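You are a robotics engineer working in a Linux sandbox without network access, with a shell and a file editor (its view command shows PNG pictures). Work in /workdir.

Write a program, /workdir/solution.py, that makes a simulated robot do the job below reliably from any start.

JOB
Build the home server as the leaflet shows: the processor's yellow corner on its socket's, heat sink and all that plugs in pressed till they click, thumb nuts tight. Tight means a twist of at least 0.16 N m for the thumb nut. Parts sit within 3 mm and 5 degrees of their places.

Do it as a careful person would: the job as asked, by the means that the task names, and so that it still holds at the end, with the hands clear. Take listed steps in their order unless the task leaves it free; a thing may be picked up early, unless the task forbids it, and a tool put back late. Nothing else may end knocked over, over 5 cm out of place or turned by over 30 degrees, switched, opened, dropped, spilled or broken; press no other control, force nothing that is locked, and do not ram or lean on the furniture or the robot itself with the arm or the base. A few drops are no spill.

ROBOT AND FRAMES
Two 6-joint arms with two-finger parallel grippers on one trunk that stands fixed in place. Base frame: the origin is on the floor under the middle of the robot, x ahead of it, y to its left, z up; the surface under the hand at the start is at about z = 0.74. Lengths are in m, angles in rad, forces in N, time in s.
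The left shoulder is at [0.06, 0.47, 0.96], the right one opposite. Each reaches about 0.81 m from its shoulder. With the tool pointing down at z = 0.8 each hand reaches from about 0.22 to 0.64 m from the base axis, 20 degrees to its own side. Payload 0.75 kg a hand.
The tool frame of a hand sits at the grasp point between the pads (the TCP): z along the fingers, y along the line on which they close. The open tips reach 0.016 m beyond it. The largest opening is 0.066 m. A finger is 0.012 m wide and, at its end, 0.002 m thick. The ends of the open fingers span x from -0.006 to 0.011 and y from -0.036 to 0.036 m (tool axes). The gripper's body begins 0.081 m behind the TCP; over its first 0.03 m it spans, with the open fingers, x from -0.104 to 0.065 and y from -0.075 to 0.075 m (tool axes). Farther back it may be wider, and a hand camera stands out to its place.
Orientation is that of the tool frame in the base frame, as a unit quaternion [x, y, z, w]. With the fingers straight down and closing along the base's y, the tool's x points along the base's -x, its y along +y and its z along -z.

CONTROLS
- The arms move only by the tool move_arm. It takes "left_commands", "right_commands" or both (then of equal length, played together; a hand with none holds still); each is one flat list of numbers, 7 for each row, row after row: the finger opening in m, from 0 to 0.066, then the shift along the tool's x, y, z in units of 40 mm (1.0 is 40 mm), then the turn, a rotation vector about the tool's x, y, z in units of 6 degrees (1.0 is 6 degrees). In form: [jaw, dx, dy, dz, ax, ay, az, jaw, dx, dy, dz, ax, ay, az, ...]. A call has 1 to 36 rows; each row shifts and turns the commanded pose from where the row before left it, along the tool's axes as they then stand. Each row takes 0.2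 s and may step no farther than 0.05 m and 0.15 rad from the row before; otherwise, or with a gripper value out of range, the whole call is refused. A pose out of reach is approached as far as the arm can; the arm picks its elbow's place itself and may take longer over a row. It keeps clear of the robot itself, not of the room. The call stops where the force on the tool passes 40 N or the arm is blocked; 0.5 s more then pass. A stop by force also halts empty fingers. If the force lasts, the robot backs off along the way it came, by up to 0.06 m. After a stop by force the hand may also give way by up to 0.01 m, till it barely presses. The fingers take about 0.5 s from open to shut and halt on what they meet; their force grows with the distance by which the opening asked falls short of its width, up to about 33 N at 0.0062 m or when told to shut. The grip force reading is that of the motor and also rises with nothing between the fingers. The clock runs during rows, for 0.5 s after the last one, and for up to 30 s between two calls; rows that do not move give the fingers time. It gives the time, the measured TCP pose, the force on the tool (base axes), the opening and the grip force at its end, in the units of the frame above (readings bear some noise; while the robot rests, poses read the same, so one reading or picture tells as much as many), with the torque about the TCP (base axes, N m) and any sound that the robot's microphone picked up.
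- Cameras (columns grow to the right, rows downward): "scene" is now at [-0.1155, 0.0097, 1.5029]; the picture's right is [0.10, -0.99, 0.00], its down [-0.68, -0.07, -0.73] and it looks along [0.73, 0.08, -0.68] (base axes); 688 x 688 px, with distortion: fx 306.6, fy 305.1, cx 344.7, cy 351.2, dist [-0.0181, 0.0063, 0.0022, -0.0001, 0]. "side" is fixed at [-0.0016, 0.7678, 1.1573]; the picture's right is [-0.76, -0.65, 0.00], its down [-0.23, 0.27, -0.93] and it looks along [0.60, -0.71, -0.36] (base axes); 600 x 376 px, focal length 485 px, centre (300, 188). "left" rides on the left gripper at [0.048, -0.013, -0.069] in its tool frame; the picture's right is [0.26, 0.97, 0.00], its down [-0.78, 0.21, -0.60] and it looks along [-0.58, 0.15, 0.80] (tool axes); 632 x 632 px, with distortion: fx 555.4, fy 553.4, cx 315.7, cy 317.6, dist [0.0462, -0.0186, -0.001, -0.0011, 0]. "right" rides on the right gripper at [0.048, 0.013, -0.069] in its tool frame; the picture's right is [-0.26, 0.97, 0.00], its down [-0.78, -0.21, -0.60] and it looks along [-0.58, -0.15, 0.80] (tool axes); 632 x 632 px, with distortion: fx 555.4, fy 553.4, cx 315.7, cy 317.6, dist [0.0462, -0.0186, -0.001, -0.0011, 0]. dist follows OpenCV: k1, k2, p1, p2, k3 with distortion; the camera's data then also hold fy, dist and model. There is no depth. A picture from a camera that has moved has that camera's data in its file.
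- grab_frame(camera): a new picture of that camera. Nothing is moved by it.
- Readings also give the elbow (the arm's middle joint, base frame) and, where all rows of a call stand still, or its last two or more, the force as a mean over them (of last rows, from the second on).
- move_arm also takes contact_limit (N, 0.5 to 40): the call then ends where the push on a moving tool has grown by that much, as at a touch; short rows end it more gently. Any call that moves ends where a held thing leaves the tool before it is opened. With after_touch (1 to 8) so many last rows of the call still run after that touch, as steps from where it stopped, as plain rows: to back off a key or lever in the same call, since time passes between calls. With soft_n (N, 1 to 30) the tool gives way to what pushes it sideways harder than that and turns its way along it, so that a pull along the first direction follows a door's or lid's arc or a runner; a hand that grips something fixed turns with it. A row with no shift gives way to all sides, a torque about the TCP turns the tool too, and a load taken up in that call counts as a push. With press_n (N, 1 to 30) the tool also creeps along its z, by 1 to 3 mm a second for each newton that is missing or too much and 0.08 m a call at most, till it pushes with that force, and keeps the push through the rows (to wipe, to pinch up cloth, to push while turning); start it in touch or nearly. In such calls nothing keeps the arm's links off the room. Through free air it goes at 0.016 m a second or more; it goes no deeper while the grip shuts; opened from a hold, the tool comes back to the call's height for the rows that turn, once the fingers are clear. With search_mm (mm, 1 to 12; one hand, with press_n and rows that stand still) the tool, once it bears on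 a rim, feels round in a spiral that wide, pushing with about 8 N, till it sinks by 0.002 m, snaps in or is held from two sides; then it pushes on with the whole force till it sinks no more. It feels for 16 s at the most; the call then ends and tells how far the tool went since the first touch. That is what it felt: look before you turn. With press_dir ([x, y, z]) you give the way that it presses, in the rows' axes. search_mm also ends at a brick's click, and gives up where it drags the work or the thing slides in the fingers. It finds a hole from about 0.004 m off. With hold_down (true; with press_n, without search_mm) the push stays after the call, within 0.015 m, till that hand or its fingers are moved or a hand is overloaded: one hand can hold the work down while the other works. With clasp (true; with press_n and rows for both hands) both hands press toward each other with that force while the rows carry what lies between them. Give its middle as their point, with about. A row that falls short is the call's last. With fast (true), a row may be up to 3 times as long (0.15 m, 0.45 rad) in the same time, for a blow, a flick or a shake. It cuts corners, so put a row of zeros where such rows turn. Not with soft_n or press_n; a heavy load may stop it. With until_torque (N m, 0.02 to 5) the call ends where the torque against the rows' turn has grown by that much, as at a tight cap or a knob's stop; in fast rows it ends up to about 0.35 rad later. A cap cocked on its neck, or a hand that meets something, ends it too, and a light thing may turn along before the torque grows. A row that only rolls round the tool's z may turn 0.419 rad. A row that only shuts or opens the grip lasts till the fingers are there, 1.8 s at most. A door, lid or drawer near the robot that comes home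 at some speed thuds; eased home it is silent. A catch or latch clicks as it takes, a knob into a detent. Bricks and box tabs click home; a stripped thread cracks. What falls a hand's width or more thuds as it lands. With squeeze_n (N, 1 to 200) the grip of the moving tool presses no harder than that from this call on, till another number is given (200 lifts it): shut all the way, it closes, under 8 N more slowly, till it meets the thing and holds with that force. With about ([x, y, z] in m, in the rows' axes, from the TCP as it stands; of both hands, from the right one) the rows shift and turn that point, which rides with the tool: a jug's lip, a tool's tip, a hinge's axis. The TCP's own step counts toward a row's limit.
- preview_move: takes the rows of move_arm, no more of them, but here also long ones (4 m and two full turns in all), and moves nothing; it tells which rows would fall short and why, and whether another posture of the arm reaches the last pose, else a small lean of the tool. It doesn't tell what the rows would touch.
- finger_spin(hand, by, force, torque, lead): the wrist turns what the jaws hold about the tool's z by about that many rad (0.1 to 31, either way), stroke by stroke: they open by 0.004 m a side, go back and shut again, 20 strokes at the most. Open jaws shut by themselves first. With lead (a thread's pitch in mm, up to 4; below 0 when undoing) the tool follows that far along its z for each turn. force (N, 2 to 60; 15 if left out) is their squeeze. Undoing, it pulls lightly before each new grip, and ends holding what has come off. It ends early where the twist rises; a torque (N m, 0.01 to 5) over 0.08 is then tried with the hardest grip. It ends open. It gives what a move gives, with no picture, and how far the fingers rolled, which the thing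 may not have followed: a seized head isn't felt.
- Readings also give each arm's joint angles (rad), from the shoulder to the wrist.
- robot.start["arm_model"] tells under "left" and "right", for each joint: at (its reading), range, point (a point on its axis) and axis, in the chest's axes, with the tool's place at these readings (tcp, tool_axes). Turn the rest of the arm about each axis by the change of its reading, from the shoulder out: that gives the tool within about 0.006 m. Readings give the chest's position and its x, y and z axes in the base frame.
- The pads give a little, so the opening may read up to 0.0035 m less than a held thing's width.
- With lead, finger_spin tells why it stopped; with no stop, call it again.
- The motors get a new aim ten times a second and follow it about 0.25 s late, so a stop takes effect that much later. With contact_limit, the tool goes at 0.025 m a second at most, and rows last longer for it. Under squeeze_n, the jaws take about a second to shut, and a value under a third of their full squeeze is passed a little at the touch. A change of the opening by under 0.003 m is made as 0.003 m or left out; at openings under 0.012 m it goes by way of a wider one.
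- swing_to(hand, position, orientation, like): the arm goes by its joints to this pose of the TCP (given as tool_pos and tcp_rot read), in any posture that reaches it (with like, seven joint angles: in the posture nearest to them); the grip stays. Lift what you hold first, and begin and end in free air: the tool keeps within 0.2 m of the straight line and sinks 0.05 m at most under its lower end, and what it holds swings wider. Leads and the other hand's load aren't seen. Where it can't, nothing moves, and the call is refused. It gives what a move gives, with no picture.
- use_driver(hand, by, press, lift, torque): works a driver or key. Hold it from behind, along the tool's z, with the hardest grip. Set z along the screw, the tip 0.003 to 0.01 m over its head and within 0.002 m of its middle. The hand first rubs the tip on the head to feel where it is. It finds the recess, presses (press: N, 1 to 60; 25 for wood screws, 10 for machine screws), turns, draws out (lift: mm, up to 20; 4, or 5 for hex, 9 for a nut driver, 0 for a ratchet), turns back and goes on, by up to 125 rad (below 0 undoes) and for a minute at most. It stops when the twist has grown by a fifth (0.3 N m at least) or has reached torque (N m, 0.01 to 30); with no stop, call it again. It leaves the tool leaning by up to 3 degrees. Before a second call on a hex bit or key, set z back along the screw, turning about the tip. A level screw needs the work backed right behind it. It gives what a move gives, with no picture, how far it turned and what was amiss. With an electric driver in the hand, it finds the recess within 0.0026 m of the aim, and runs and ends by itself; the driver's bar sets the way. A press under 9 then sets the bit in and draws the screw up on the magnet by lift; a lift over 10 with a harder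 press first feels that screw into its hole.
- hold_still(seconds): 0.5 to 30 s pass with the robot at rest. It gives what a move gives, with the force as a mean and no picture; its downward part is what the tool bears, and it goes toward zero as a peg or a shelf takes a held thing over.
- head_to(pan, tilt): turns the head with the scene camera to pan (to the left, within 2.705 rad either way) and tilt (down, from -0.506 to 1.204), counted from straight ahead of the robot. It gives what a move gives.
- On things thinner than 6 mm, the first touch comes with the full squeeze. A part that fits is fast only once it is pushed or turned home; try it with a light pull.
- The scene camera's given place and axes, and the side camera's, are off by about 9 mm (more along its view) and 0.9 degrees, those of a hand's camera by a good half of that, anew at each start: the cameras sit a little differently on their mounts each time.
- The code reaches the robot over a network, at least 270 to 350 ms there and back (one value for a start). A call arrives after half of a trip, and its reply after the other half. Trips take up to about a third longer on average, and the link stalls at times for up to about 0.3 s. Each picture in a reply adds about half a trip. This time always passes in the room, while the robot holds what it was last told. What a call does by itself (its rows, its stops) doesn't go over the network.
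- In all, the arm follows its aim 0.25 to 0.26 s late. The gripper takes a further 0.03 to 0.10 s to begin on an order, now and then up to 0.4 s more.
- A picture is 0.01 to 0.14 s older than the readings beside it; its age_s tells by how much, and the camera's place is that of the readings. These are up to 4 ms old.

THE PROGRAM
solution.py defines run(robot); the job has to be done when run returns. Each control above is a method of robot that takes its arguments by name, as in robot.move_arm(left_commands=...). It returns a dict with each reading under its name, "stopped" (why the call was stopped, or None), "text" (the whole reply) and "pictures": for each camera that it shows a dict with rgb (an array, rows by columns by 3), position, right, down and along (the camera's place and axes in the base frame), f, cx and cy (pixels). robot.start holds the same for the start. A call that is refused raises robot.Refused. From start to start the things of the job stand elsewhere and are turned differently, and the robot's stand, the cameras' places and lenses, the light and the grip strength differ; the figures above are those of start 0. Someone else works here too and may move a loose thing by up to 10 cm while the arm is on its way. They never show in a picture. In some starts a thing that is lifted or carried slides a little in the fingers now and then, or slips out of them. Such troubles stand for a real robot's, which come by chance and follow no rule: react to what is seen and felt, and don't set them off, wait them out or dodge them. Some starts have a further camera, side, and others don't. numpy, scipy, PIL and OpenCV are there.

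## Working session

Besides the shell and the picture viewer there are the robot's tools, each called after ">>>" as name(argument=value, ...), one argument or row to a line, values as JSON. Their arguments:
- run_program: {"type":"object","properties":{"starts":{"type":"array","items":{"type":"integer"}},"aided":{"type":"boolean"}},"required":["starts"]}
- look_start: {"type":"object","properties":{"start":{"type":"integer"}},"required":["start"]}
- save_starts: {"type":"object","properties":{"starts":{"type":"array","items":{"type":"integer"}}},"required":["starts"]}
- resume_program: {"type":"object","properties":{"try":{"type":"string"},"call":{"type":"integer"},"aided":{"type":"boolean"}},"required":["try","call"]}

Start 0 reads:
t: 0.0
left_tool_pos: [0.3887, 0.3419, 1.0362]
left_tcp_rot: [0.002, 1.0, 0.004, -0.009]
left_force: [0.0, 0.1, 0.0]
left_moment: [-0.03, -0.06, -0.01]
left_finger_gap: 0.0661
left_grip_force: 0.0
left_joint angles: [0.37, -0.007, 0.0, 1.658, 0.002, 1.51, 0.367]
left_elbow: [0.1139, 0.449, 1.2601]
right_tool_pos: [0.2861, 0.0168, 0.9546]
right_tcp_rot: [-0.004, 1.0, -0.01, -0.005]
right_force: [0.2, -0.3, 0.7]
right_moment: [-0.01, 0.02, -0.05]
right_finger_gap: 0.0661
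right_grip_force: 0.2
right_joint angles: [1.136, 0.714, 0.0, 0.836, 0.002, 1.614, 1.127]
right_elbow: [0.162, -0.251, 1.148]
chest position: [0.0001, -0.0, 0.9601]
chest axes: [[1.0, -0.0004, 0.0], [0.0004, 1.0, 0.0], [0.0, 0.0, 1.0]]
head pan, tilt: [0.105, 0.754]
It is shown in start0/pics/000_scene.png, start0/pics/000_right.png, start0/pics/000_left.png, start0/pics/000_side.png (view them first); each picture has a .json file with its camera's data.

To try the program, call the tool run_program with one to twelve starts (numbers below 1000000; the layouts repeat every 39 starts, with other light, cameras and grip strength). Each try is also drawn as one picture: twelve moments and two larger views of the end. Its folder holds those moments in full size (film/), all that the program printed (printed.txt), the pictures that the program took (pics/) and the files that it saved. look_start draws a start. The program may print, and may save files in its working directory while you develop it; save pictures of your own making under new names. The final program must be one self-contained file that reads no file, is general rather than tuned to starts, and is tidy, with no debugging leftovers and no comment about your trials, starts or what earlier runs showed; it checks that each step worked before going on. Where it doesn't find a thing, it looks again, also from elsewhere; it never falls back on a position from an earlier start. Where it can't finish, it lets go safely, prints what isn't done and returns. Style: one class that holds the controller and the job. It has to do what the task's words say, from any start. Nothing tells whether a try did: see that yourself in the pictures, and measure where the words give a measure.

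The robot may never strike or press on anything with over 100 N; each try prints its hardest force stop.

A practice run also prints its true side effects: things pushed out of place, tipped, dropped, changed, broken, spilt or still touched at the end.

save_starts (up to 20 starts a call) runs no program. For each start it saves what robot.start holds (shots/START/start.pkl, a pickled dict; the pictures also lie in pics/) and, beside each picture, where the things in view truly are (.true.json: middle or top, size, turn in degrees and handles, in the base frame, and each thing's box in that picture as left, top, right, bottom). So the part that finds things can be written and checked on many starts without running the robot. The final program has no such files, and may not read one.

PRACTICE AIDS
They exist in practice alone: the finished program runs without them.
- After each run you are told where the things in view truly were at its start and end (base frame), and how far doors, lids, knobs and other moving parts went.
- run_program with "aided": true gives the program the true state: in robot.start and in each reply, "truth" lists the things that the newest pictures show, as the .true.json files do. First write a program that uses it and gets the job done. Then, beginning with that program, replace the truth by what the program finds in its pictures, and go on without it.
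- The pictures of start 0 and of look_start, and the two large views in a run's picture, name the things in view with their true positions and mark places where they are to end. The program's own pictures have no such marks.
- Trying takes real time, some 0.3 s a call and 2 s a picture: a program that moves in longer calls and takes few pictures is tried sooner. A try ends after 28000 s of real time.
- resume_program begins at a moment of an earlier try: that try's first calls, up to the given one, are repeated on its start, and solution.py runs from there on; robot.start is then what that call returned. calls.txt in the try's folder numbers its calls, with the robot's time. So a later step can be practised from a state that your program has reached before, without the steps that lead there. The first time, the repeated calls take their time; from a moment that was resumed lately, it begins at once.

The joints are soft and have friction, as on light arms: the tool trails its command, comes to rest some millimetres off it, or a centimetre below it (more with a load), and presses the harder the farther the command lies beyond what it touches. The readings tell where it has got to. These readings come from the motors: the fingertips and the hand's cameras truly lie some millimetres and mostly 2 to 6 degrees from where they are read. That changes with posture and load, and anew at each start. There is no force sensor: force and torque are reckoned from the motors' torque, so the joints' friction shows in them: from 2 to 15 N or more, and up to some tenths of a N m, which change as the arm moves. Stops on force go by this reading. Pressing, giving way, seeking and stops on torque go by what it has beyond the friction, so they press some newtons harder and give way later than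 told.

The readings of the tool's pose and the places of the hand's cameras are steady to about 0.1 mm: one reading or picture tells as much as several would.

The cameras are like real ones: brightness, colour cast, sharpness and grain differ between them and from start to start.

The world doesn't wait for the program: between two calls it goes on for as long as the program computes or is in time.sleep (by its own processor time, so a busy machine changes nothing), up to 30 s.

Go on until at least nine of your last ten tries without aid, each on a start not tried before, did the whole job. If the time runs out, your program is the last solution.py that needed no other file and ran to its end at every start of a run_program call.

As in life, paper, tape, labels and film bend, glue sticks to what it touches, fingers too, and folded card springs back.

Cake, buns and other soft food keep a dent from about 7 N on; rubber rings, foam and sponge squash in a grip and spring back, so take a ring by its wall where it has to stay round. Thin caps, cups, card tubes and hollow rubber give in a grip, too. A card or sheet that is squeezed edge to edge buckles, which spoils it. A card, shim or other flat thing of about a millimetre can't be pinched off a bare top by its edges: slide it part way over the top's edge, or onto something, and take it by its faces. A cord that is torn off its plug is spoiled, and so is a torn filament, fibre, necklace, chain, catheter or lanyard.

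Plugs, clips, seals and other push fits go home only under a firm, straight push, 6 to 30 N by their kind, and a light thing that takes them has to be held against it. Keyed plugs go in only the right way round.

```bash
cd /workdir && ls -laR . | head -50 && for f in start0/pics/*.json; do echo $f; cat $f; echo; done; nproc; free -g; python3 -c "import cv2, scipy, numpy; print(cv2.__version__, scipy.__version__, numpy.__version__)"
```

```text
.:
total 16
drwxr-xr-x  4 agent agent 4096 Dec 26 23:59 .
drwxr-xr-x 22 root  root  4096 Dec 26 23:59 ..
drwxr-xr-x  2 agent agent 4096 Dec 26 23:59 pics
drwxr-xr-x  3 agent agent 4096 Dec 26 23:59 start0

./pics:
total 8
drwxr-xr-x 2 agent agent 4096 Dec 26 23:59 .
drwxr-xr-x 4 agent agent 4096 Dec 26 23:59 ..

./start0:
total 12
drwxr-xr-x 3 agent agent 4096 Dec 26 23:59 .
drwxr-xr-x 4 agent agent 4096 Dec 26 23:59 ..
drwxr-xr-x 2 agent agent 4096 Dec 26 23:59 pics

./start0/pics:
total 1944
drwxr-xr-x 2 agent agent   4096 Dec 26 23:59 .
drwxr-xr-x 3 agent agent   4096 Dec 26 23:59 ..
-rw-r--r-- 1 agent agent    276 Jan  1  1970 000_left.json
-rw-r--r-- 1 agent agent 496201 Jan  1  1970 000_left.png
-rw-r--r-- 1 agent agent    275 Jan  1  1970 000_right.json
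-rw-r--r-- 1 agent agent 436760 Jan  1  1970 000_right.png
-rw-r--r-- 1 agent agent    278 Jan  1  1970 000_scene.json
-rw-r--r-- 1 agent agent 620274 Jan  1  1970 000_scene.png
-rw-r--r-- 1 agent agent    199 Jan  1  1970 000_side.json
-rw-r--r-- 1 agent agent 401645 Jan  1  1970 000_side.png
start0/pics/000_left.json
{"position": [0.3418, 0.3297, 1.1057], "right": [-0.2535, 0.9672, 0.0111], "down": [0.7876, 0.1998, 0.583], "along": [0.5617, 0.1566, -0.8124], "f": 555.4, "cx": 315.7, "cy": 317.6, "fy": 553.4, "dist": [0.0462, -0.0186, -0.001, -0.0011, 0], "model": "radial", "age_s": 0.018}
start0/pics/000_right.json
{"position": [0.2402, 0.0301, 1.0239], "right": [0.248, 0.9685, -0.0223], "down": [0.7833, -0.1869, 0.5928], "along": [0.57, -0.1644, -0.805], "f": 555.4, "cx": 315.7, "cy": 317.6, "fy": 553.4, "dist": [0.0462, -0.0186, -0.001, -0.0011, 0], "model": "radial", "age_s": 0.033}
start0/pics/000_scene.json
{"position": [-0.1155, 0.0097, 1.5029], "right": [0.1046, -0.9945, 0.0], "down": [-0.6803, -0.0716, -0.7294], "along": [0.7254, 0.0763, -0.6841], "f": 306.6, "cx": 344.7, "cy": 351.2, "fy": 305.1, "dist": [-0.0181, 0.0063, 0.0022, -0.0001, 0], "model": "radial", "age_s": 0.023}
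start0/pics/000_side.json
{"position": [-0.0016, 0.7678, 1.1573], "right": [-0.7637, -0.6456, 0.0], "down": [-0.2323, 0.2748, -0.933], "along": [0.6024, -0.7125, -0.3599], "f": 484.6, "cx": 300.0, "cy": 188.0, "age_s": 0.102}
2
               total        used        free      shared  buff/cache   available
Mem:               3           0           3           0           0           3
Swap:              0           0           0
4.12.0 1.16.1 2.3.5
```

View /workdir/start0/pics/000_scene.png

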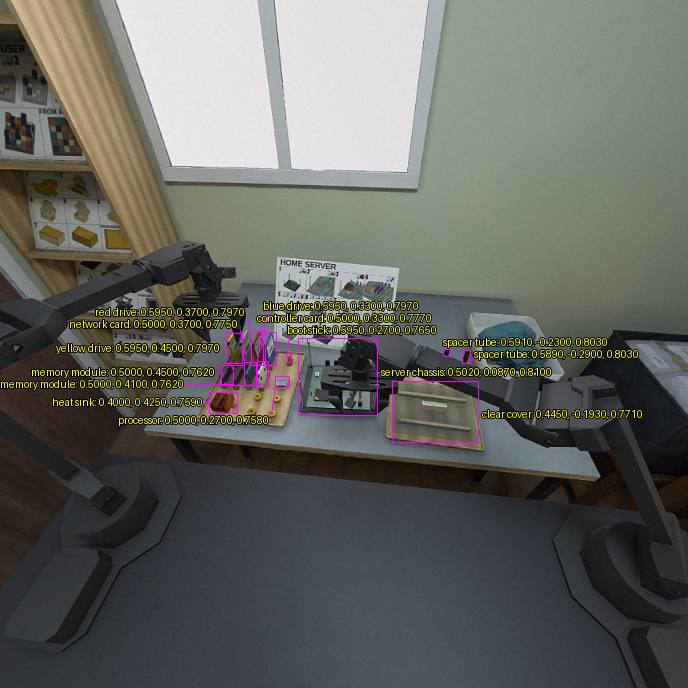

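View /workdir/start0/pics/000_right.png

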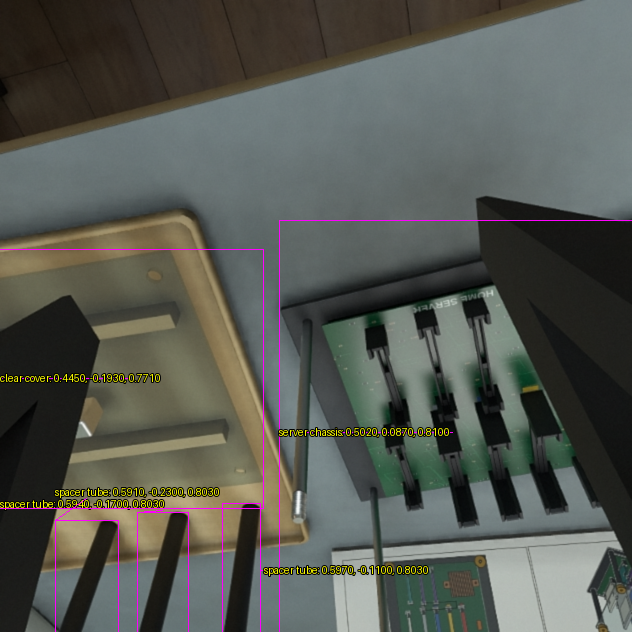

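View /workdir/start0/pics/000_left.png

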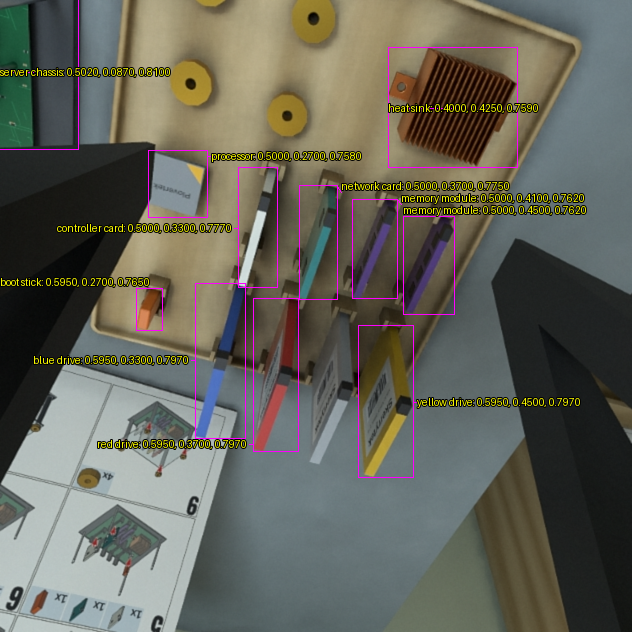

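View /workdir/start0/pics/000_side.png

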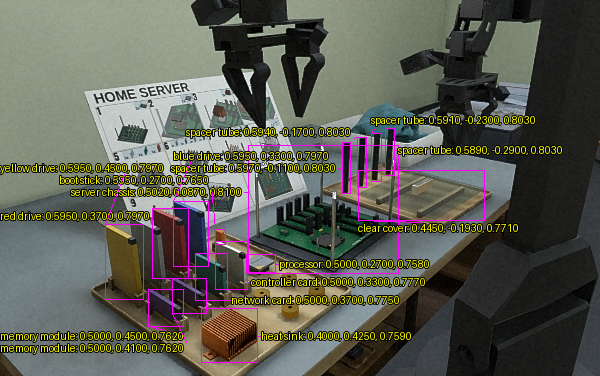

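>>> save_starts(
  starts=[0,1,2,3,4,5,6,7,8,9,10,11,12,13,14,15,16,17,18,19],
)

```text
shots/0: start.pkl, pics/000_scene.true.json, pics/000_right.true.json, pics/000_left.true.json, pics/000_side.true.json
shots/1: start.pkl, pics/000_scene.true.json, pics/000_right.true.json, pics/000_left.true.json, pics/000_side.true.json
shots/2: start.pkl, pics/000_scene.true.json, pics/000_right.true.json, pics/000_left.true.json, pics/000_side.true.json
shots/3: start.pkl, pics/000_scene.true.json, pics/000_right.true.json, pics/000_left.true.json, pics/000_side.true.json
shots/4: start.pkl, pics/000_scene.true.json, pics/000_right.true.json, pics/000_left.true.json, pics/000_side.true.json
shots/5: start.pkl, pics/000_scene.true.json, pics/000_right.true.json, pics/000_left.true.json, pics/000_side.true.json
shots/6: start.pkl, pics/000_scene.true.json, pics/000_right.true.json, pics/000_left.true.json, pics/000_side.true.json
shots/7: start.pkl, pics/000_scene.true.json, pics/000_right.true.json, pics/000_left.true.json, pics/000_side.true.json
shots/8: start.pkl, pics/000_scene.true.json, pics/000_right.true.json, pics/000_left.true.json, pics/000_side.true.json
shots/9: start.pkl, pics/000_scene.true.json, pics/000_right.true.json, pics/000_left.true.json, pics/000_side.true.json
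shots/10: start.pkl, pics/000_scene.true.json, pics/000_right.true.json, pics/000_left.true.json, pics/000_side.true.json
shots/11: start.pkl, pics/000_scene.true.json, pics/000_right.true.json, pics/000_left.true.json, pics/000_side.true.json
shots/12: start.pkl, pics/000_scene.true.json, pics/000_right.true.json, pics/000_left.true.json, pics/000_side.true.json
shots/13: start.pkl, pics/000_scene.true.json, pics/000_right.true.json, pics/000_left.true.json, pics/000_side.true.json
shots/14: start.pkl, pics/000_scene.true.json, pics/000_right.true.json, pics/000_left.true.json, pics/000_side.true.json
shots/15: start.pkl, pics/000_scene.true.json, pics/000_right.true.json, pics/000_left.true.json, pics/000_side.true.json
shots/16: start.pkl, pics/000_scene.true.json, pics/000_right.true.json, pics/000_left.true.json, pics/000_side.true.json
shots/17: start.pkl, pics/000_scene.true.json, pics/000_right.true.json, pics/000_left.true.json, pics/000_side.true.json
shots/18: start.pkl, pics/000_scene.true.json, pics/000_right.true.json, pics/000_left.true.json, pics/000_side.true.json
shots/19: start.pkl, pics/000_scene.true.json, pics/000_right.true.json, pics/000_left.true.json, pics/000_side.true.json
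```

>>> save_starts(
  starts=[20,21,22,23,24,25,26,27,28,29,30,31,32,33,34,35,36,37,38,39],
)

```text
shots/20: start.pkl, pics/000_scene.true.json, pics/000_right.true.json, pics/000_left.true.json, pics/000_side.true.json
shots/21: start.pkl, pics/000_scene.true.json, pics/000_right.true.json, pics/000_left.true.json, pics/000_side.true.json
shots/22: start.pkl, pics/000_scene.true.json, pics/000_right.true.json, pics/000_left.true.json, pics/000_side.true.json
shots/23: start.pkl, pics/000_scene.true.json, pics/000_right.true.json, pics/000_left.true.json, pics/000_side.true.json
shots/24: start.pkl, pics/000_scene.true.json, pics/000_right.true.json, pics/000_left.true.json, pics/000_side.true.json
shots/25: start.pkl, pics/000_scene.true.json, pics/000_right.true.json, pics/000_left.true.json, pics/000_side.true.json
shots/26: start.pkl, pics/000_scene.true.json, pics/000_right.true.json, pics/000_left.true.json, pics/000_side.true.json
shots/27: start.pkl, pics/000_scene.true.json, pics/000_right.true.json, pics/000_left.true.json, pics/000_side.true.json
shots/28: start.pkl, pics/000_scene.true.json, pics/000_right.true.json, pics/000_left.true.json, pics/000_side.true.json
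shots/29: start.pkl, pics/000_scene.true.json, pics/000_right.true.json, pics/000_left.true.json, pics/000_side.true.json
shots/30: start.pkl, pics/000_scene.true.json, pics/000_right.true.json, pics/000_left.true.json, pics/000_side.true.json
shots/31: start.pkl, pics/000_scene.true.json, pics/000_right.true.json, pics/000_left.true.json, pics/000_side.true.json
shots/32: start.pkl, pics/000_scene.true.json, pics/000_right.true.json, pics/000_left.true.json, pics/000_side.true.json
shots/33: start.pkl, pics/000_scene.true.json, pics/000_right.true.json, pics/000_left.true.json, pics/000_side.true.json
shots/34: start.pkl, pics/000_scene.true.json, pics/000_right.true.json, pics/000_left.true.json, pics/000_side.true.json
shots/35: start.pkl, pics/000_scene.true.json, pics/000_right.true.json, pics/000_left.true.json, pics/000_side.true.json
shots/36: start.pkl, pics/000_scene.true.json, pics/000_right.true.json, pics/000_left.true.json, pics/000_side.true.json
shots/37: start.pkl, pics/000_scene.true.json, pics/000_right.true.json, pics/000_left.true.json, pics/000_side.true.json
shots/38: start.pkl, pics/000_scene.true.json, pics/000_right.true.json, pics/000_left.true.json, pics/000_side.true.json
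shots/39: start.pkl, pics/000_scene.true.json, pics/000_right.true.json, pics/000_left.true.json, pics/000_side.true.json
```

```bash
cd /workdir && ls shots/0 shots/0/pics && for c in scene right left side; do echo $c; cat shots/0/pics/000_$c.true.json; echo; done; python3 -c "
import pickle
d=pickle.load(open('shots/0/start.pkl','rb'))
for k,v in d.items():
    if k=='pictures':
        for c,p in v.items(): print(c,{a:(b if a!='rgb' else b.shape) for a,b in p.items()})
    else: print(k,':',v)
"
```

```text
shots/0:
pics
start.pkl

shots/0/pics:
000_left.json
000_left.png
000_left.true.json
000_right.json
000_right.png
000_right.true.json
000_scene.json
000_scene.png
000_scene.true.json
000_side.json
000_side.png
000_side.true.json
scene
{"time_s": 0.0, "things": [{"name": "server chassis", "centre": [0.502, 0.087, 0.81], "size": [0.23, 0.19, 0.14], "yaw": -87.0, "tilt": 0, "foot_top_z": [0.74, 0.88], "box": [298, 338, 377, 415]}, {"name": "processor", "centre": [0.5, 0.27, 0.758], "size": [0.036, 0.036, 0.004], "yaw": -90.0, "tilt": 0, "foot_top_z": [0.756, 0.76], "box": [275, 376, 289, 387]}, {"name": "spacer tube", "centre": [0.597, -0.11, 0.803], "size": [0.015, 0.014, 0.118], "yaw": -93.0, "tilt": 0, "foot_top_z": [0.744, 0.862]}, {"name": "spacer tube", "centre": [0.594, -0.17, 0.803], "size": [0.015, 0.014, 0.118], "yaw": -93.0, "tilt": 0, "foot_top_z": [0.744, 0.862]}, {"name": "spacer tube", "centre": [0.591, -0.23, 0.803], "size": [0.015, 0.014, 0.118], "yaw": -93.0, "tilt": 0, "foot_top_z": [0.744, 0.862], "box": [443, 349, 450, 356]}, {"name": "spacer tube", "centre": [0.589, -0.29, 0.803], "size": [0.015, 0.014, 0.118], "yaw": -93.0, "tilt": 0, "foot_top_z": [0.744, 0.862], "box": [462, 350, 470, 363]}, {"name": "clear cover", "centre": [0.445, -0.193,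 0.771], "size": [0.23, 0.19, 0.026], "yaw": -93.0, "tilt": 0, "foot_top_z": [0.758, 0.784], "box": [392, 381, 478, 442]}, {"name": "heat sink", "centre": [0.4, 0.425, 0.759], "size": [0.076, 0.05, 0.03], "yaw": -90.0, "tilt": 0, "foot_top_z": [0.744, 0.774], "box": [209, 392, 237, 413]}, {"name": "memory module", "centre": [0.5, 0.45, 0.762], "size": [0.005, 0.068, 0.035], "yaw": -90.0, "tilt": 0, "foot_top_z": [0.745, 0.78], "box": [221, 365, 233, 385]}, {"name": "memory module", "centre": [0.5, 0.41, 0.762], "size": [0.005, 0.068, 0.035], "yaw": -90.0, "tilt": 0, "foot_top_z": [0.745, 0.78], "box": [233, 365, 244, 385]}, {"name": "boot stick", "centre": [0.595, 0.27, 0.765], "size": [0.008, 0.018, 0.041], "yaw": -90.0, "tilt": 0, "foot_top_z": [0.745, 0.786], "box": [287, 353, 291, 362]}, {"name": "network card", "centre": [0.5, 0.37, 0.775], "size": [0.005, 0.062, 0.06], "yaw": -90.0, "tilt": 0, "foot_top_z": [0.745, 0.805], "box": [244, 362, 256, 385]}, {"name": "controller card", "centre": [0.5, 0.33, 0.777], "size": [0.005, 0.062, 0.065], "yaw": -90.0, "tilt": 0, "foot_top_z": [0.745, 0.81], "box": [257, 361, 268, 387]}, {"name": "red drive", "centre": [0.595, 0.37, 0.797], "size": [0.007, 0.07, 0.105], "yaw": -90.0, "tilt": 0, "foot_top_z": [0.745, 0.85], "box": [251, 331, 265, 365]}, {"name": "yellow drive", "centre": [0.595, 0.45, 0.797], "size": [0.007, 0.07, 0.105], "yaw": -90.0, "tilt": 0, "foot_top_z": [0.745, 0.85], "box": [226, 333, 242, 363]}, {"name": "blue drive", "centre": [0.595, 0.33, 0.797], "size": [0.007, 0.07, 0.105], "yaw": -90.0, "tilt": 0, "foot_top_z": [0.745, 0.85], "box": [263, 332, 276, 365]}]}
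right
{"time_s": 0.0, "things": [{"name": "server chassis", "centre": [0.502, 0.087, 0.81], "size": [0.23, 0.19, 0.14], "yaw": -87.0, "tilt": 0, "foot_top_z": [0.74, 0.88], "box": [279, 220, 638, 639]}, {"name": "processor", "centre": [0.5, 0.27, 0.758], "size": [0.036, 0.036, 0.004], "yaw": -90.0, "tilt": 0, "foot_top_z": [0.756, 0.76]}, {"name": "spacer tube", "centre": [0.597, -0.11, 0.803], "size": [0.015, 0.014, 0.118], "yaw": -93.0, "tilt": 0, "foot_top_z": [0.744, 0.862], "box": [222, 503, 260, 637]}, {"name": "spacer tube", "centre": [0.594, -0.17, 0.803], "size": [0.015, 0.014, 0.118], "yaw": -93.0, "tilt": 0, "foot_top_z": [0.744, 0.862], "box": [137, 512, 188, 638]}, {"name": "spacer tube", "centre": [0.591, -0.23, 0.803], "size": [0.015, 0.014, 0.118], "yaw": -93.0, "tilt": 0, "foot_top_z": [0.744, 0.862], "box": [55, 520, 118, 639]}, {"name": "spacer tube", "centre": [0.589, -0.29, 0.803], "size": [0.015, 0.014, 0.118], "yaw": -93.0, "tilt": 0, "foot_top_z": [0.744, 0.862]}, {"name": "clear cover", "centre": [0.445, -0.193, 0.771], "size": [0.23, 0.19, 0.026], "yaw": -93.0, "tilt": 0, "foot_top_z": [0.758, 0.784], "box": [-7, 249, 263, 508]}, {"name": "heat sink", "centre": [0.4, 0.425, 0.759], "size": [0.076, 0.05, 0.03], "yaw": -90.0, "tilt": 0, "foot_top_z": [0.744, 0.774]}, {"name": "memory module", "centre": [0.5, 0.45, 0.762], "size": [0.005, 0.068, 0.035], "yaw": -90.0, "tilt": 0, "foot_top_z": [0.745, 0.78]}, {"name": "memory module", "centre": [0.5, 0.41, 0.762], "size": [0.005, 0.068, 0.035], "yaw": -90.0, "tilt": 0, "foot_top_z": [0.745, 0.78]}, {"name": "boot stick", "centre": [0.595, 0.27, 0.765], "size": [0.008, 0.018, 0.041], "yaw": -90.0, "tilt": 0, "foot_top_z": [0.745, 0.786]}, {"name": "network card", "centre": [0.5, 0.37, 0.775], "size":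 [0.005, 0.062, 0.06], "yaw": -90.0, "tilt": 0, "foot_top_z": [0.745, 0.805]}, {"name": "controller card", "centre": [0.5, 0.33, 0.777], "size": [0.005, 0.062, 0.065], "yaw": -90.0, "tilt": 0, "foot_top_z": [0.745, 0.81]}, {"name": "red drive", "centre": [0.595, 0.37, 0.797], "size": [0.007, 0.07, 0.105], "yaw": -90.0, "tilt": 0, "foot_top_z": [0.745, 0.85]}, {"name": "yellow drive", "centre": [0.595, 0.45, 0.797], "size": [0.007, 0.07, 0.105], "yaw": -90.0, "tilt": 0, "foot_top_z": [0.745, 0.85]}, {"name": "blue drive", "centre": [0.595, 0.33, 0.797], "size": [0.007, 0.07, 0.105], "yaw": -90.0, "tilt": 0, "foot_top_z": [0.745, 0.85]}]}
left
{"time_s": 0.0, "things": [{"name": "server chassis", "centre": [0.502, 0.087, 0.81], "size": [0.23, 0.19, 0.14], "yaw": -87.0, "tilt": 0, "foot_top_z": [0.74, 0.88], "box": [-9, -6, 78, 149]}, {"name": "processor", "centre": [0.5, 0.27, 0.758], "size": [0.036, 0.036, 0.004], "yaw": -90.0, "tilt": 0, "foot_top_z": [0.756, 0.76], "box": [148, 150, 207, 217]}, {"name": "spacer tube", "centre": [0.597, -0.11, 0.803], "size": [0.015, 0.014, 0.118], "yaw": -93.0, "tilt": 0, "foot_top_z": [0.744, 0.862]}, {"name": "spacer tube", "centre": [0.594, -0.17, 0.803], "size": [0.015, 0.014, 0.118], "yaw": -93.0, "tilt": 0, "foot_top_z": [0.744, 0.862]}, {"name": "spacer tube", "centre": [0.591, -0.23, 0.803], "size": [0.015, 0.014, 0.118], "yaw": -93.0, "tilt": 0, "foot_top_z": [0.744, 0.862]}, {"name": "spacer tube", "centre": [0.589, -0.29, 0.803], "size": [0.015, 0.014, 0.118], "yaw": -93.0, "tilt": 0, "foot_top_z": [0.744, 0.862]}, {"name": "clear cover", "centre": [0.445, -0.193, 0.771], "size": [0.23, 0.19, 0.026], "yaw": -93.0, "tilt": 0, "foot_top_z": [0.758, 0.784]}, {"name": "heat sink", "centre": [0.4, 0.425, 0.759], "size": [0.076, 0.05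, 0.03], "yaw": -90.0, "tilt": 0, "foot_top_z": [0.744, 0.774], "box": [388, 47, 517, 167]}, {"name": "memory module", "centre": [0.5, 0.45, 0.762], "size": [0.005, 0.068, 0.035], "yaw": -90.0, "tilt": 0, "foot_top_z": [0.745, 0.78], "box": [403, 216, 454, 314]}, {"name": "memory module", "centre": [0.5, 0.41, 0.762], "size": [0.005, 0.068, 0.035], "yaw": -90.0, "tilt": 0, "foot_top_z": [0.745, 0.78], "box": [352, 199, 397, 298]}, {"name": "boot stick", "centre": [0.595, 0.27, 0.765], "size": [0.008, 0.018, 0.041], "yaw": -90.0, "tilt": 0, "foot_top_z": [0.745, 0.786], "box": [136, 288, 162, 330]}, {"name": "network card", "centre": [0.5, 0.37, 0.775], "size": [0.005, 0.062, 0.06], "yaw": -90.0, "tilt": 0, "foot_top_z": [0.745, 0.805], "box": [299, 185, 337, 299]}, {"name": "controller card", "centre": [0.5, 0.33, 0.777], "size": [0.005, 0.062, 0.065], "yaw": -90.0, "tilt": 0, "foot_top_z": [0.745, 0.81], "box": [238, 167, 277, 287]}, {"name": "red drive", "centre": [0.595, 0.37, 0.797], "size": [0.007, 0.07, 0.105], "yaw": -90.0, "tilt": 0, "foot_top_z": [0.745, 0.85], "box": [253, 298, 298, 451]}, {"name": "yellow drive", "centre": [0.595, 0.45, 0.797], "size": [0.007, 0.07, 0.105], "yaw": -90.0, "tilt": 0, "foot_top_z": [0.745, 0.85], "box": [358, 325, 413, 477]}, {"name": "blue drive", "centre": [0.595, 0.33, 0.797], "size": [0.007, 0.07, 0.105], "yaw": -90.0, "tilt": 0, "foot_top_z": [0.745, 0.85], "box": [195, 283, 245, 438]}]}
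side
{"time_s": 0.0, "things": [{"name": "server chassis", "centre": [0.502, 0.087, 0.81], "size": [0.23, 0.19, 0.14], "yaw": -87.0, "tilt": 0, "foot_top_z": [0.74, 0.88], "box": [248, 145, 398, 273]}, {"name": "processor", "centre": [0.5, 0.27, 0.758], "size": [0.036, 0.036, 0.004], "yaw": -90.0, "tilt": 0, "foot_top_z": [0.756, 0.76], "box": [246, 254, 275, 272]}, {"name": "spacer tube", "centre": [0.597, -0.11, 0.803], "size": [0.015, 0.014, 0.118], "yaw": -93.0, "tilt": 0, "foot_top_z": [0.744, 0.862], "box": [342, 142, 350, 193]}, {"name": "spacer tube", "centre": [0.594, -0.17, 0.803], "size": [0.015, 0.014, 0.118], "yaw": -93.0, "tilt": 0, "foot_top_z": [0.744, 0.862], "box": [357, 137, 366, 187]}, {"name": "spacer tube", "centre": [0.591, -0.23, 0.803], "size": [0.015, 0.014, 0.118], "yaw": -93.0, "tilt": 0, "foot_top_z": [0.744, 0.862], "box": [371, 133, 381, 181]}, {"name": "spacer tube", "centre": [0.589, -0.29, 0.803], "size": [0.015, 0.014, 0.118], "yaw": -93.0, "tilt": 0, "foot_top_z": [0.744, 0.862], "box": [385, 128, 394, 175]}, {"name": "clear cover", "centre": [0.445, -0.193, 0.771], "size": [0.23, 0.19, 0.026], "yaw": -93.0, "tilt": 0, "foot_top_z": [0.758, 0.784], "box": [358, 170, 484, 220]}, {"name": "heat sink", "centre": [0.4, 0.425, 0.759], "size": [0.076, 0.05, 0.03], "yaw": -90.0, "tilt": 0, "foot_top_z": [0.744, 0.774], "box": [201, 308, 257, 362]}, {"name": "memory module", "centre": [0.5, 0.45, 0.762], "size": [0.005, 0.068, 0.035], "yaw": -90.0, "tilt": 0, "foot_top_z": [0.745, 0.78], "box": [148, 289, 183, 326]}, {"name": "memory module", "centre": [0.5, 0.41, 0.762], "size": [0.005, 0.068, 0.035], "yaw": -90.0, "tilt": 0, "foot_top_z": [0.745, 0.78], "box": [172, 278, 206, 313]}, {"name": "boot stick", "centre": [0.595, 0.27, 0.765], "size":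 [0.008, 0.018, 0.041], "yaw": -90.0, "tilt": 0, "foot_top_z": [0.745, 0.786], "box": [215, 229, 225, 244]}, {"name": "network card", "centre": [0.5, 0.37, 0.775], "size": [0.005, 0.062, 0.06], "yaw": -90.0, "tilt": 0, "foot_top_z": [0.745, 0.805], "box": [195, 253, 227, 300]}, {"name": "controller card", "centre": [0.5, 0.33, 0.777], "size": [0.005, 0.062, 0.065], "yaw": -90.0, "tilt": 0, "foot_top_z": [0.745, 0.81], "box": [215, 241, 247, 289]}, {"name": "red drive", "centre": [0.595, 0.37, 0.797], "size": [0.007, 0.07, 0.105], "yaw": -90.0, "tilt": 0, "foot_top_z": [0.745, 0.85], "box": [152, 208, 188, 278]}, {"name": "yellow drive", "centre": [0.595, 0.45, 0.797], "size": [0.007, 0.07, 0.105], "yaw": -90.0, "tilt": 0, "foot_top_z": [0.745, 0.85], "box": [105, 224, 143, 299]}, {"name": "blue drive", "centre": [0.595, 0.33, 0.797], "size": [0.007, 0.07, 0.105], "yaw": -90.0, "tilt": 0, "foot_top_z": [0.745, 0.85], "box": [173, 201, 208, 266]}]}
stopped : None
text : t: 0.0
left_tool_pos: [0.3887, 0.3419, 1.0362]
left_tcp_rot: [0.002, 1.0, 0.004, -0.009]
left_force: [0.0, 0.1, 0.0]
left_moment: [-0.03, -0.06, -0.01]
left_finger_gap: 0.0661
left_grip_force: 0.0
left_joint angles: [0.37, -0.007, 0.0, 1.658, 0.002, 1.51, 0.367]
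left_elbow: [0.1139, 0.449, 1.2601]
right_tool_pos: [0.2861, 0.0168, 0.9546]
right_tcp_rot: [-0.004, 1.0, -0.01, -0.005]
right_force: [0.2, -0.3, 0.7]
right_moment: [-0.01, 0.02, -0.05]
right_finger_gap: 0.0661
right_grip_force: 0.2
right_joint angles: [1.136, 0.714, 0.0, 0.836, 0.002, 1.614, 1.127]
right_elbow: [0.162, -0.251, 1.148]
chest position: [0.0001, -0.0, 0.9601]
chest axes: [[1.0, -0.0004, 0.0], [0.0004, 1.0, 0.0], [0.0, 0.0, 1.0]]
head pan, tilt: [0.105, 0.754]
t : 0.0
left_tool_pos : [0.3887, 0.3419, 1.0362]
left_tcp_rot : [0.002, 1.0, 0.004, -0.009]
left_force : [0.0, 0.1, 0.0]
left_moment : [-0.03, -0.06, -0.01]
left_finger_gap : 0.0661
left_grip_force : 0.0
left_joint angles : [0.37, -0.007, 0.0, 1.658, 0.002, 1.51, 0.367]
left_elbow : [0.1139, 0.449, 1.2601]
right_tool_pos : [0.2861, 0.0168, 0.9546]
right_tcp_rot : [-0.004, 1.0, -0.01, -0.005]
right_force : [0.2, -0.3, 0.7]
right_moment : [-0.01, 0.02, -0.05]
right_finger_gap : 0.0661
right_grip_force : 0.2
right_joint angles : [1.136, 0.714, 0.0, 0.836, 0.002, 1.614, 1.127]
right_elbow : [0.162, -0.251, 1.148]
chest position : [0.0001, -0.0, 0.9601]
chest axes : [[1.0, -0.0004, 0.0], [0.0004, 1.0, 0.0], [0.0, 0.0, 1.0]]
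head pan, tilt : [0.105, 0.754]
scene {'position': array([-0.1155,  0.0097,  1.5029]), 'right': array([ 0.1046, -0.9945,  0.    ]), 'down': array([-0.6803, -0.0716, -0.7294]), 'along': array([ 0.7254,  0.0763, -0.6841]), 'f': 306.6, 'cx': 344.7, 'cy': 351.2, 'fy': 305.1, 'dist': array([-0.0181,  0.0063,  0.0022, -0.0001,  0.    ]), 'model': 'radial', 'age_s': 0.023, 'rgb': (688, 688, 3)}
right {'position': array([0.2402, 0.0301, 1.0239]), 'right': array([ 0.248 ,  0.9685, -0.0223]), 'down': array([ 0.7833, -0.1869,  0.5928]), 'along': array([ 0.57  , -0.1644, -0.805 ]), 'f': 555.4, 'cx': 315.7, 'cy': 317.6, 'fy': 553.4, 'dist': array([ 0.0462, -0.0186, -0.001 , -0.0011,  0.    ]), 'model': 'radial', 'age_s': 0.033, 'rgb': (632, 632, 3)}
left {'position': array([0.3418, 0.3297, 1.1057]), 'right': array([-0.2535,  0.9672,  0.0111]), 'down': array([0.7876, 0.1998, 0.583 ]), 'along': array([ 0.5617,  0.1566, -0.8124]), 'f': 555.4, 'cx': 315.7, 'cy': 317.6, 'fy': 553.4, 'dist': array([ 0.0462, -0.0186, -0.001 , -0.0011,  0.    ]), 'model': 'radial', 'age_s': 0.018, 'rgb': (632, 632, 3)}
side {'position': array([-0.0016,  0.7678,  1.1573]), 'right': array([-0.7637, -0.6456,  0.    ]), 'down': array([-0.2323,  0.2748, -0.933 ]), 'along': array([ 0.6024, -0.7125, -0.3599]), 'f': 484.6, 'cx': 300.0, 'cy': 188.0, 'age_s': 0.102, 'rgb': (376, 600, 3)}
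arm_model : {'left': {'at': [0.37071, -0.00628, 0.0, 1.65876, 0.00105, 1.51023, 0.36722], 'range': [[-3.05433, 3.05433], [-1.81514, 1.22173], [0.0, 0.0], [0.03491, 3.10669], [-3.05433, 3.05433], [-1.8326, 2.19911], [-3.05433, 3.05433]], 'point': [[0.06, 0.47, -0.048], [0.06, 0.47, 0.0], [0.06, 0.47, 0.0], [0.1137, 0.4491, 0.3004], [0.2995, 0.3769, 0.2841], [0.3924, 0.3408, 0.2759], [0.3903, 0.3415, 0.1712]], 'axis': [[0.0, 0.0, -1.0], [0.3623, 0.9321, 0.0], [0.0, 0.0, 0.0], [0.3623, 0.9321, 0.0], [-0.929, 0.3611, 0.0815], [0.3622, 0.9321, -0.0011], [0.02, -0.0066, 0.9998]], 'slides': [False, False, False, False, False, False, False], 'tcp': [0.3885, 0.3421, 0.0762], 'tool_axes': [[-0.9998, 0.0026, 0.0192], [0.0027, 1.0, 0.0065], [-0.0192, 0.0066, -0.9998]]}, 'right': {'at': [1.13551, 0.71419, 0.0, 0.83549, 0.00157, 1.61513, 1.12678], 'range': [[-3.05433, 3.05433], [-1.81514, 1.22173], [0.0, 0.0], [0.03491, 3.10669], [-3.05433, 3.05433], [-1.8326, 2.19911], [-3.05433, 3.05433]], 'point': [[0.06, -0.47, -0.0481], [0.06, -0.47, 0.0], [0.06, -0.47, 0.0], [0.1618, -0.251, 0.1877], [0.2461, -0.0697, 0.1919], [0.2883, 0.021, 0.194], [0.2871, 0.0188, 0.0893]], 'axis': [[0.0, 0.0, 1.0], [-0.9068, 0.4216, 0.0], [0.0, 0.0, 0.0], [-0.9068, 0.4216, 0.0], [0.4215, 0.9066, 0.0212], [-0.9068, 0.4216, 0.0015], [-0.0111, -0.0203, -0.9997]], 'slides': [False, False, False, False, False, False, False], 'tcp': [0.2861, 0.0169, -0.0056], 'tool_axes': [[-0.9999, -0.008, 0.0105], [-0.0082, 0.9998, -0.0202], [-0.0103, -0.0203, -0.9997]]}}
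```

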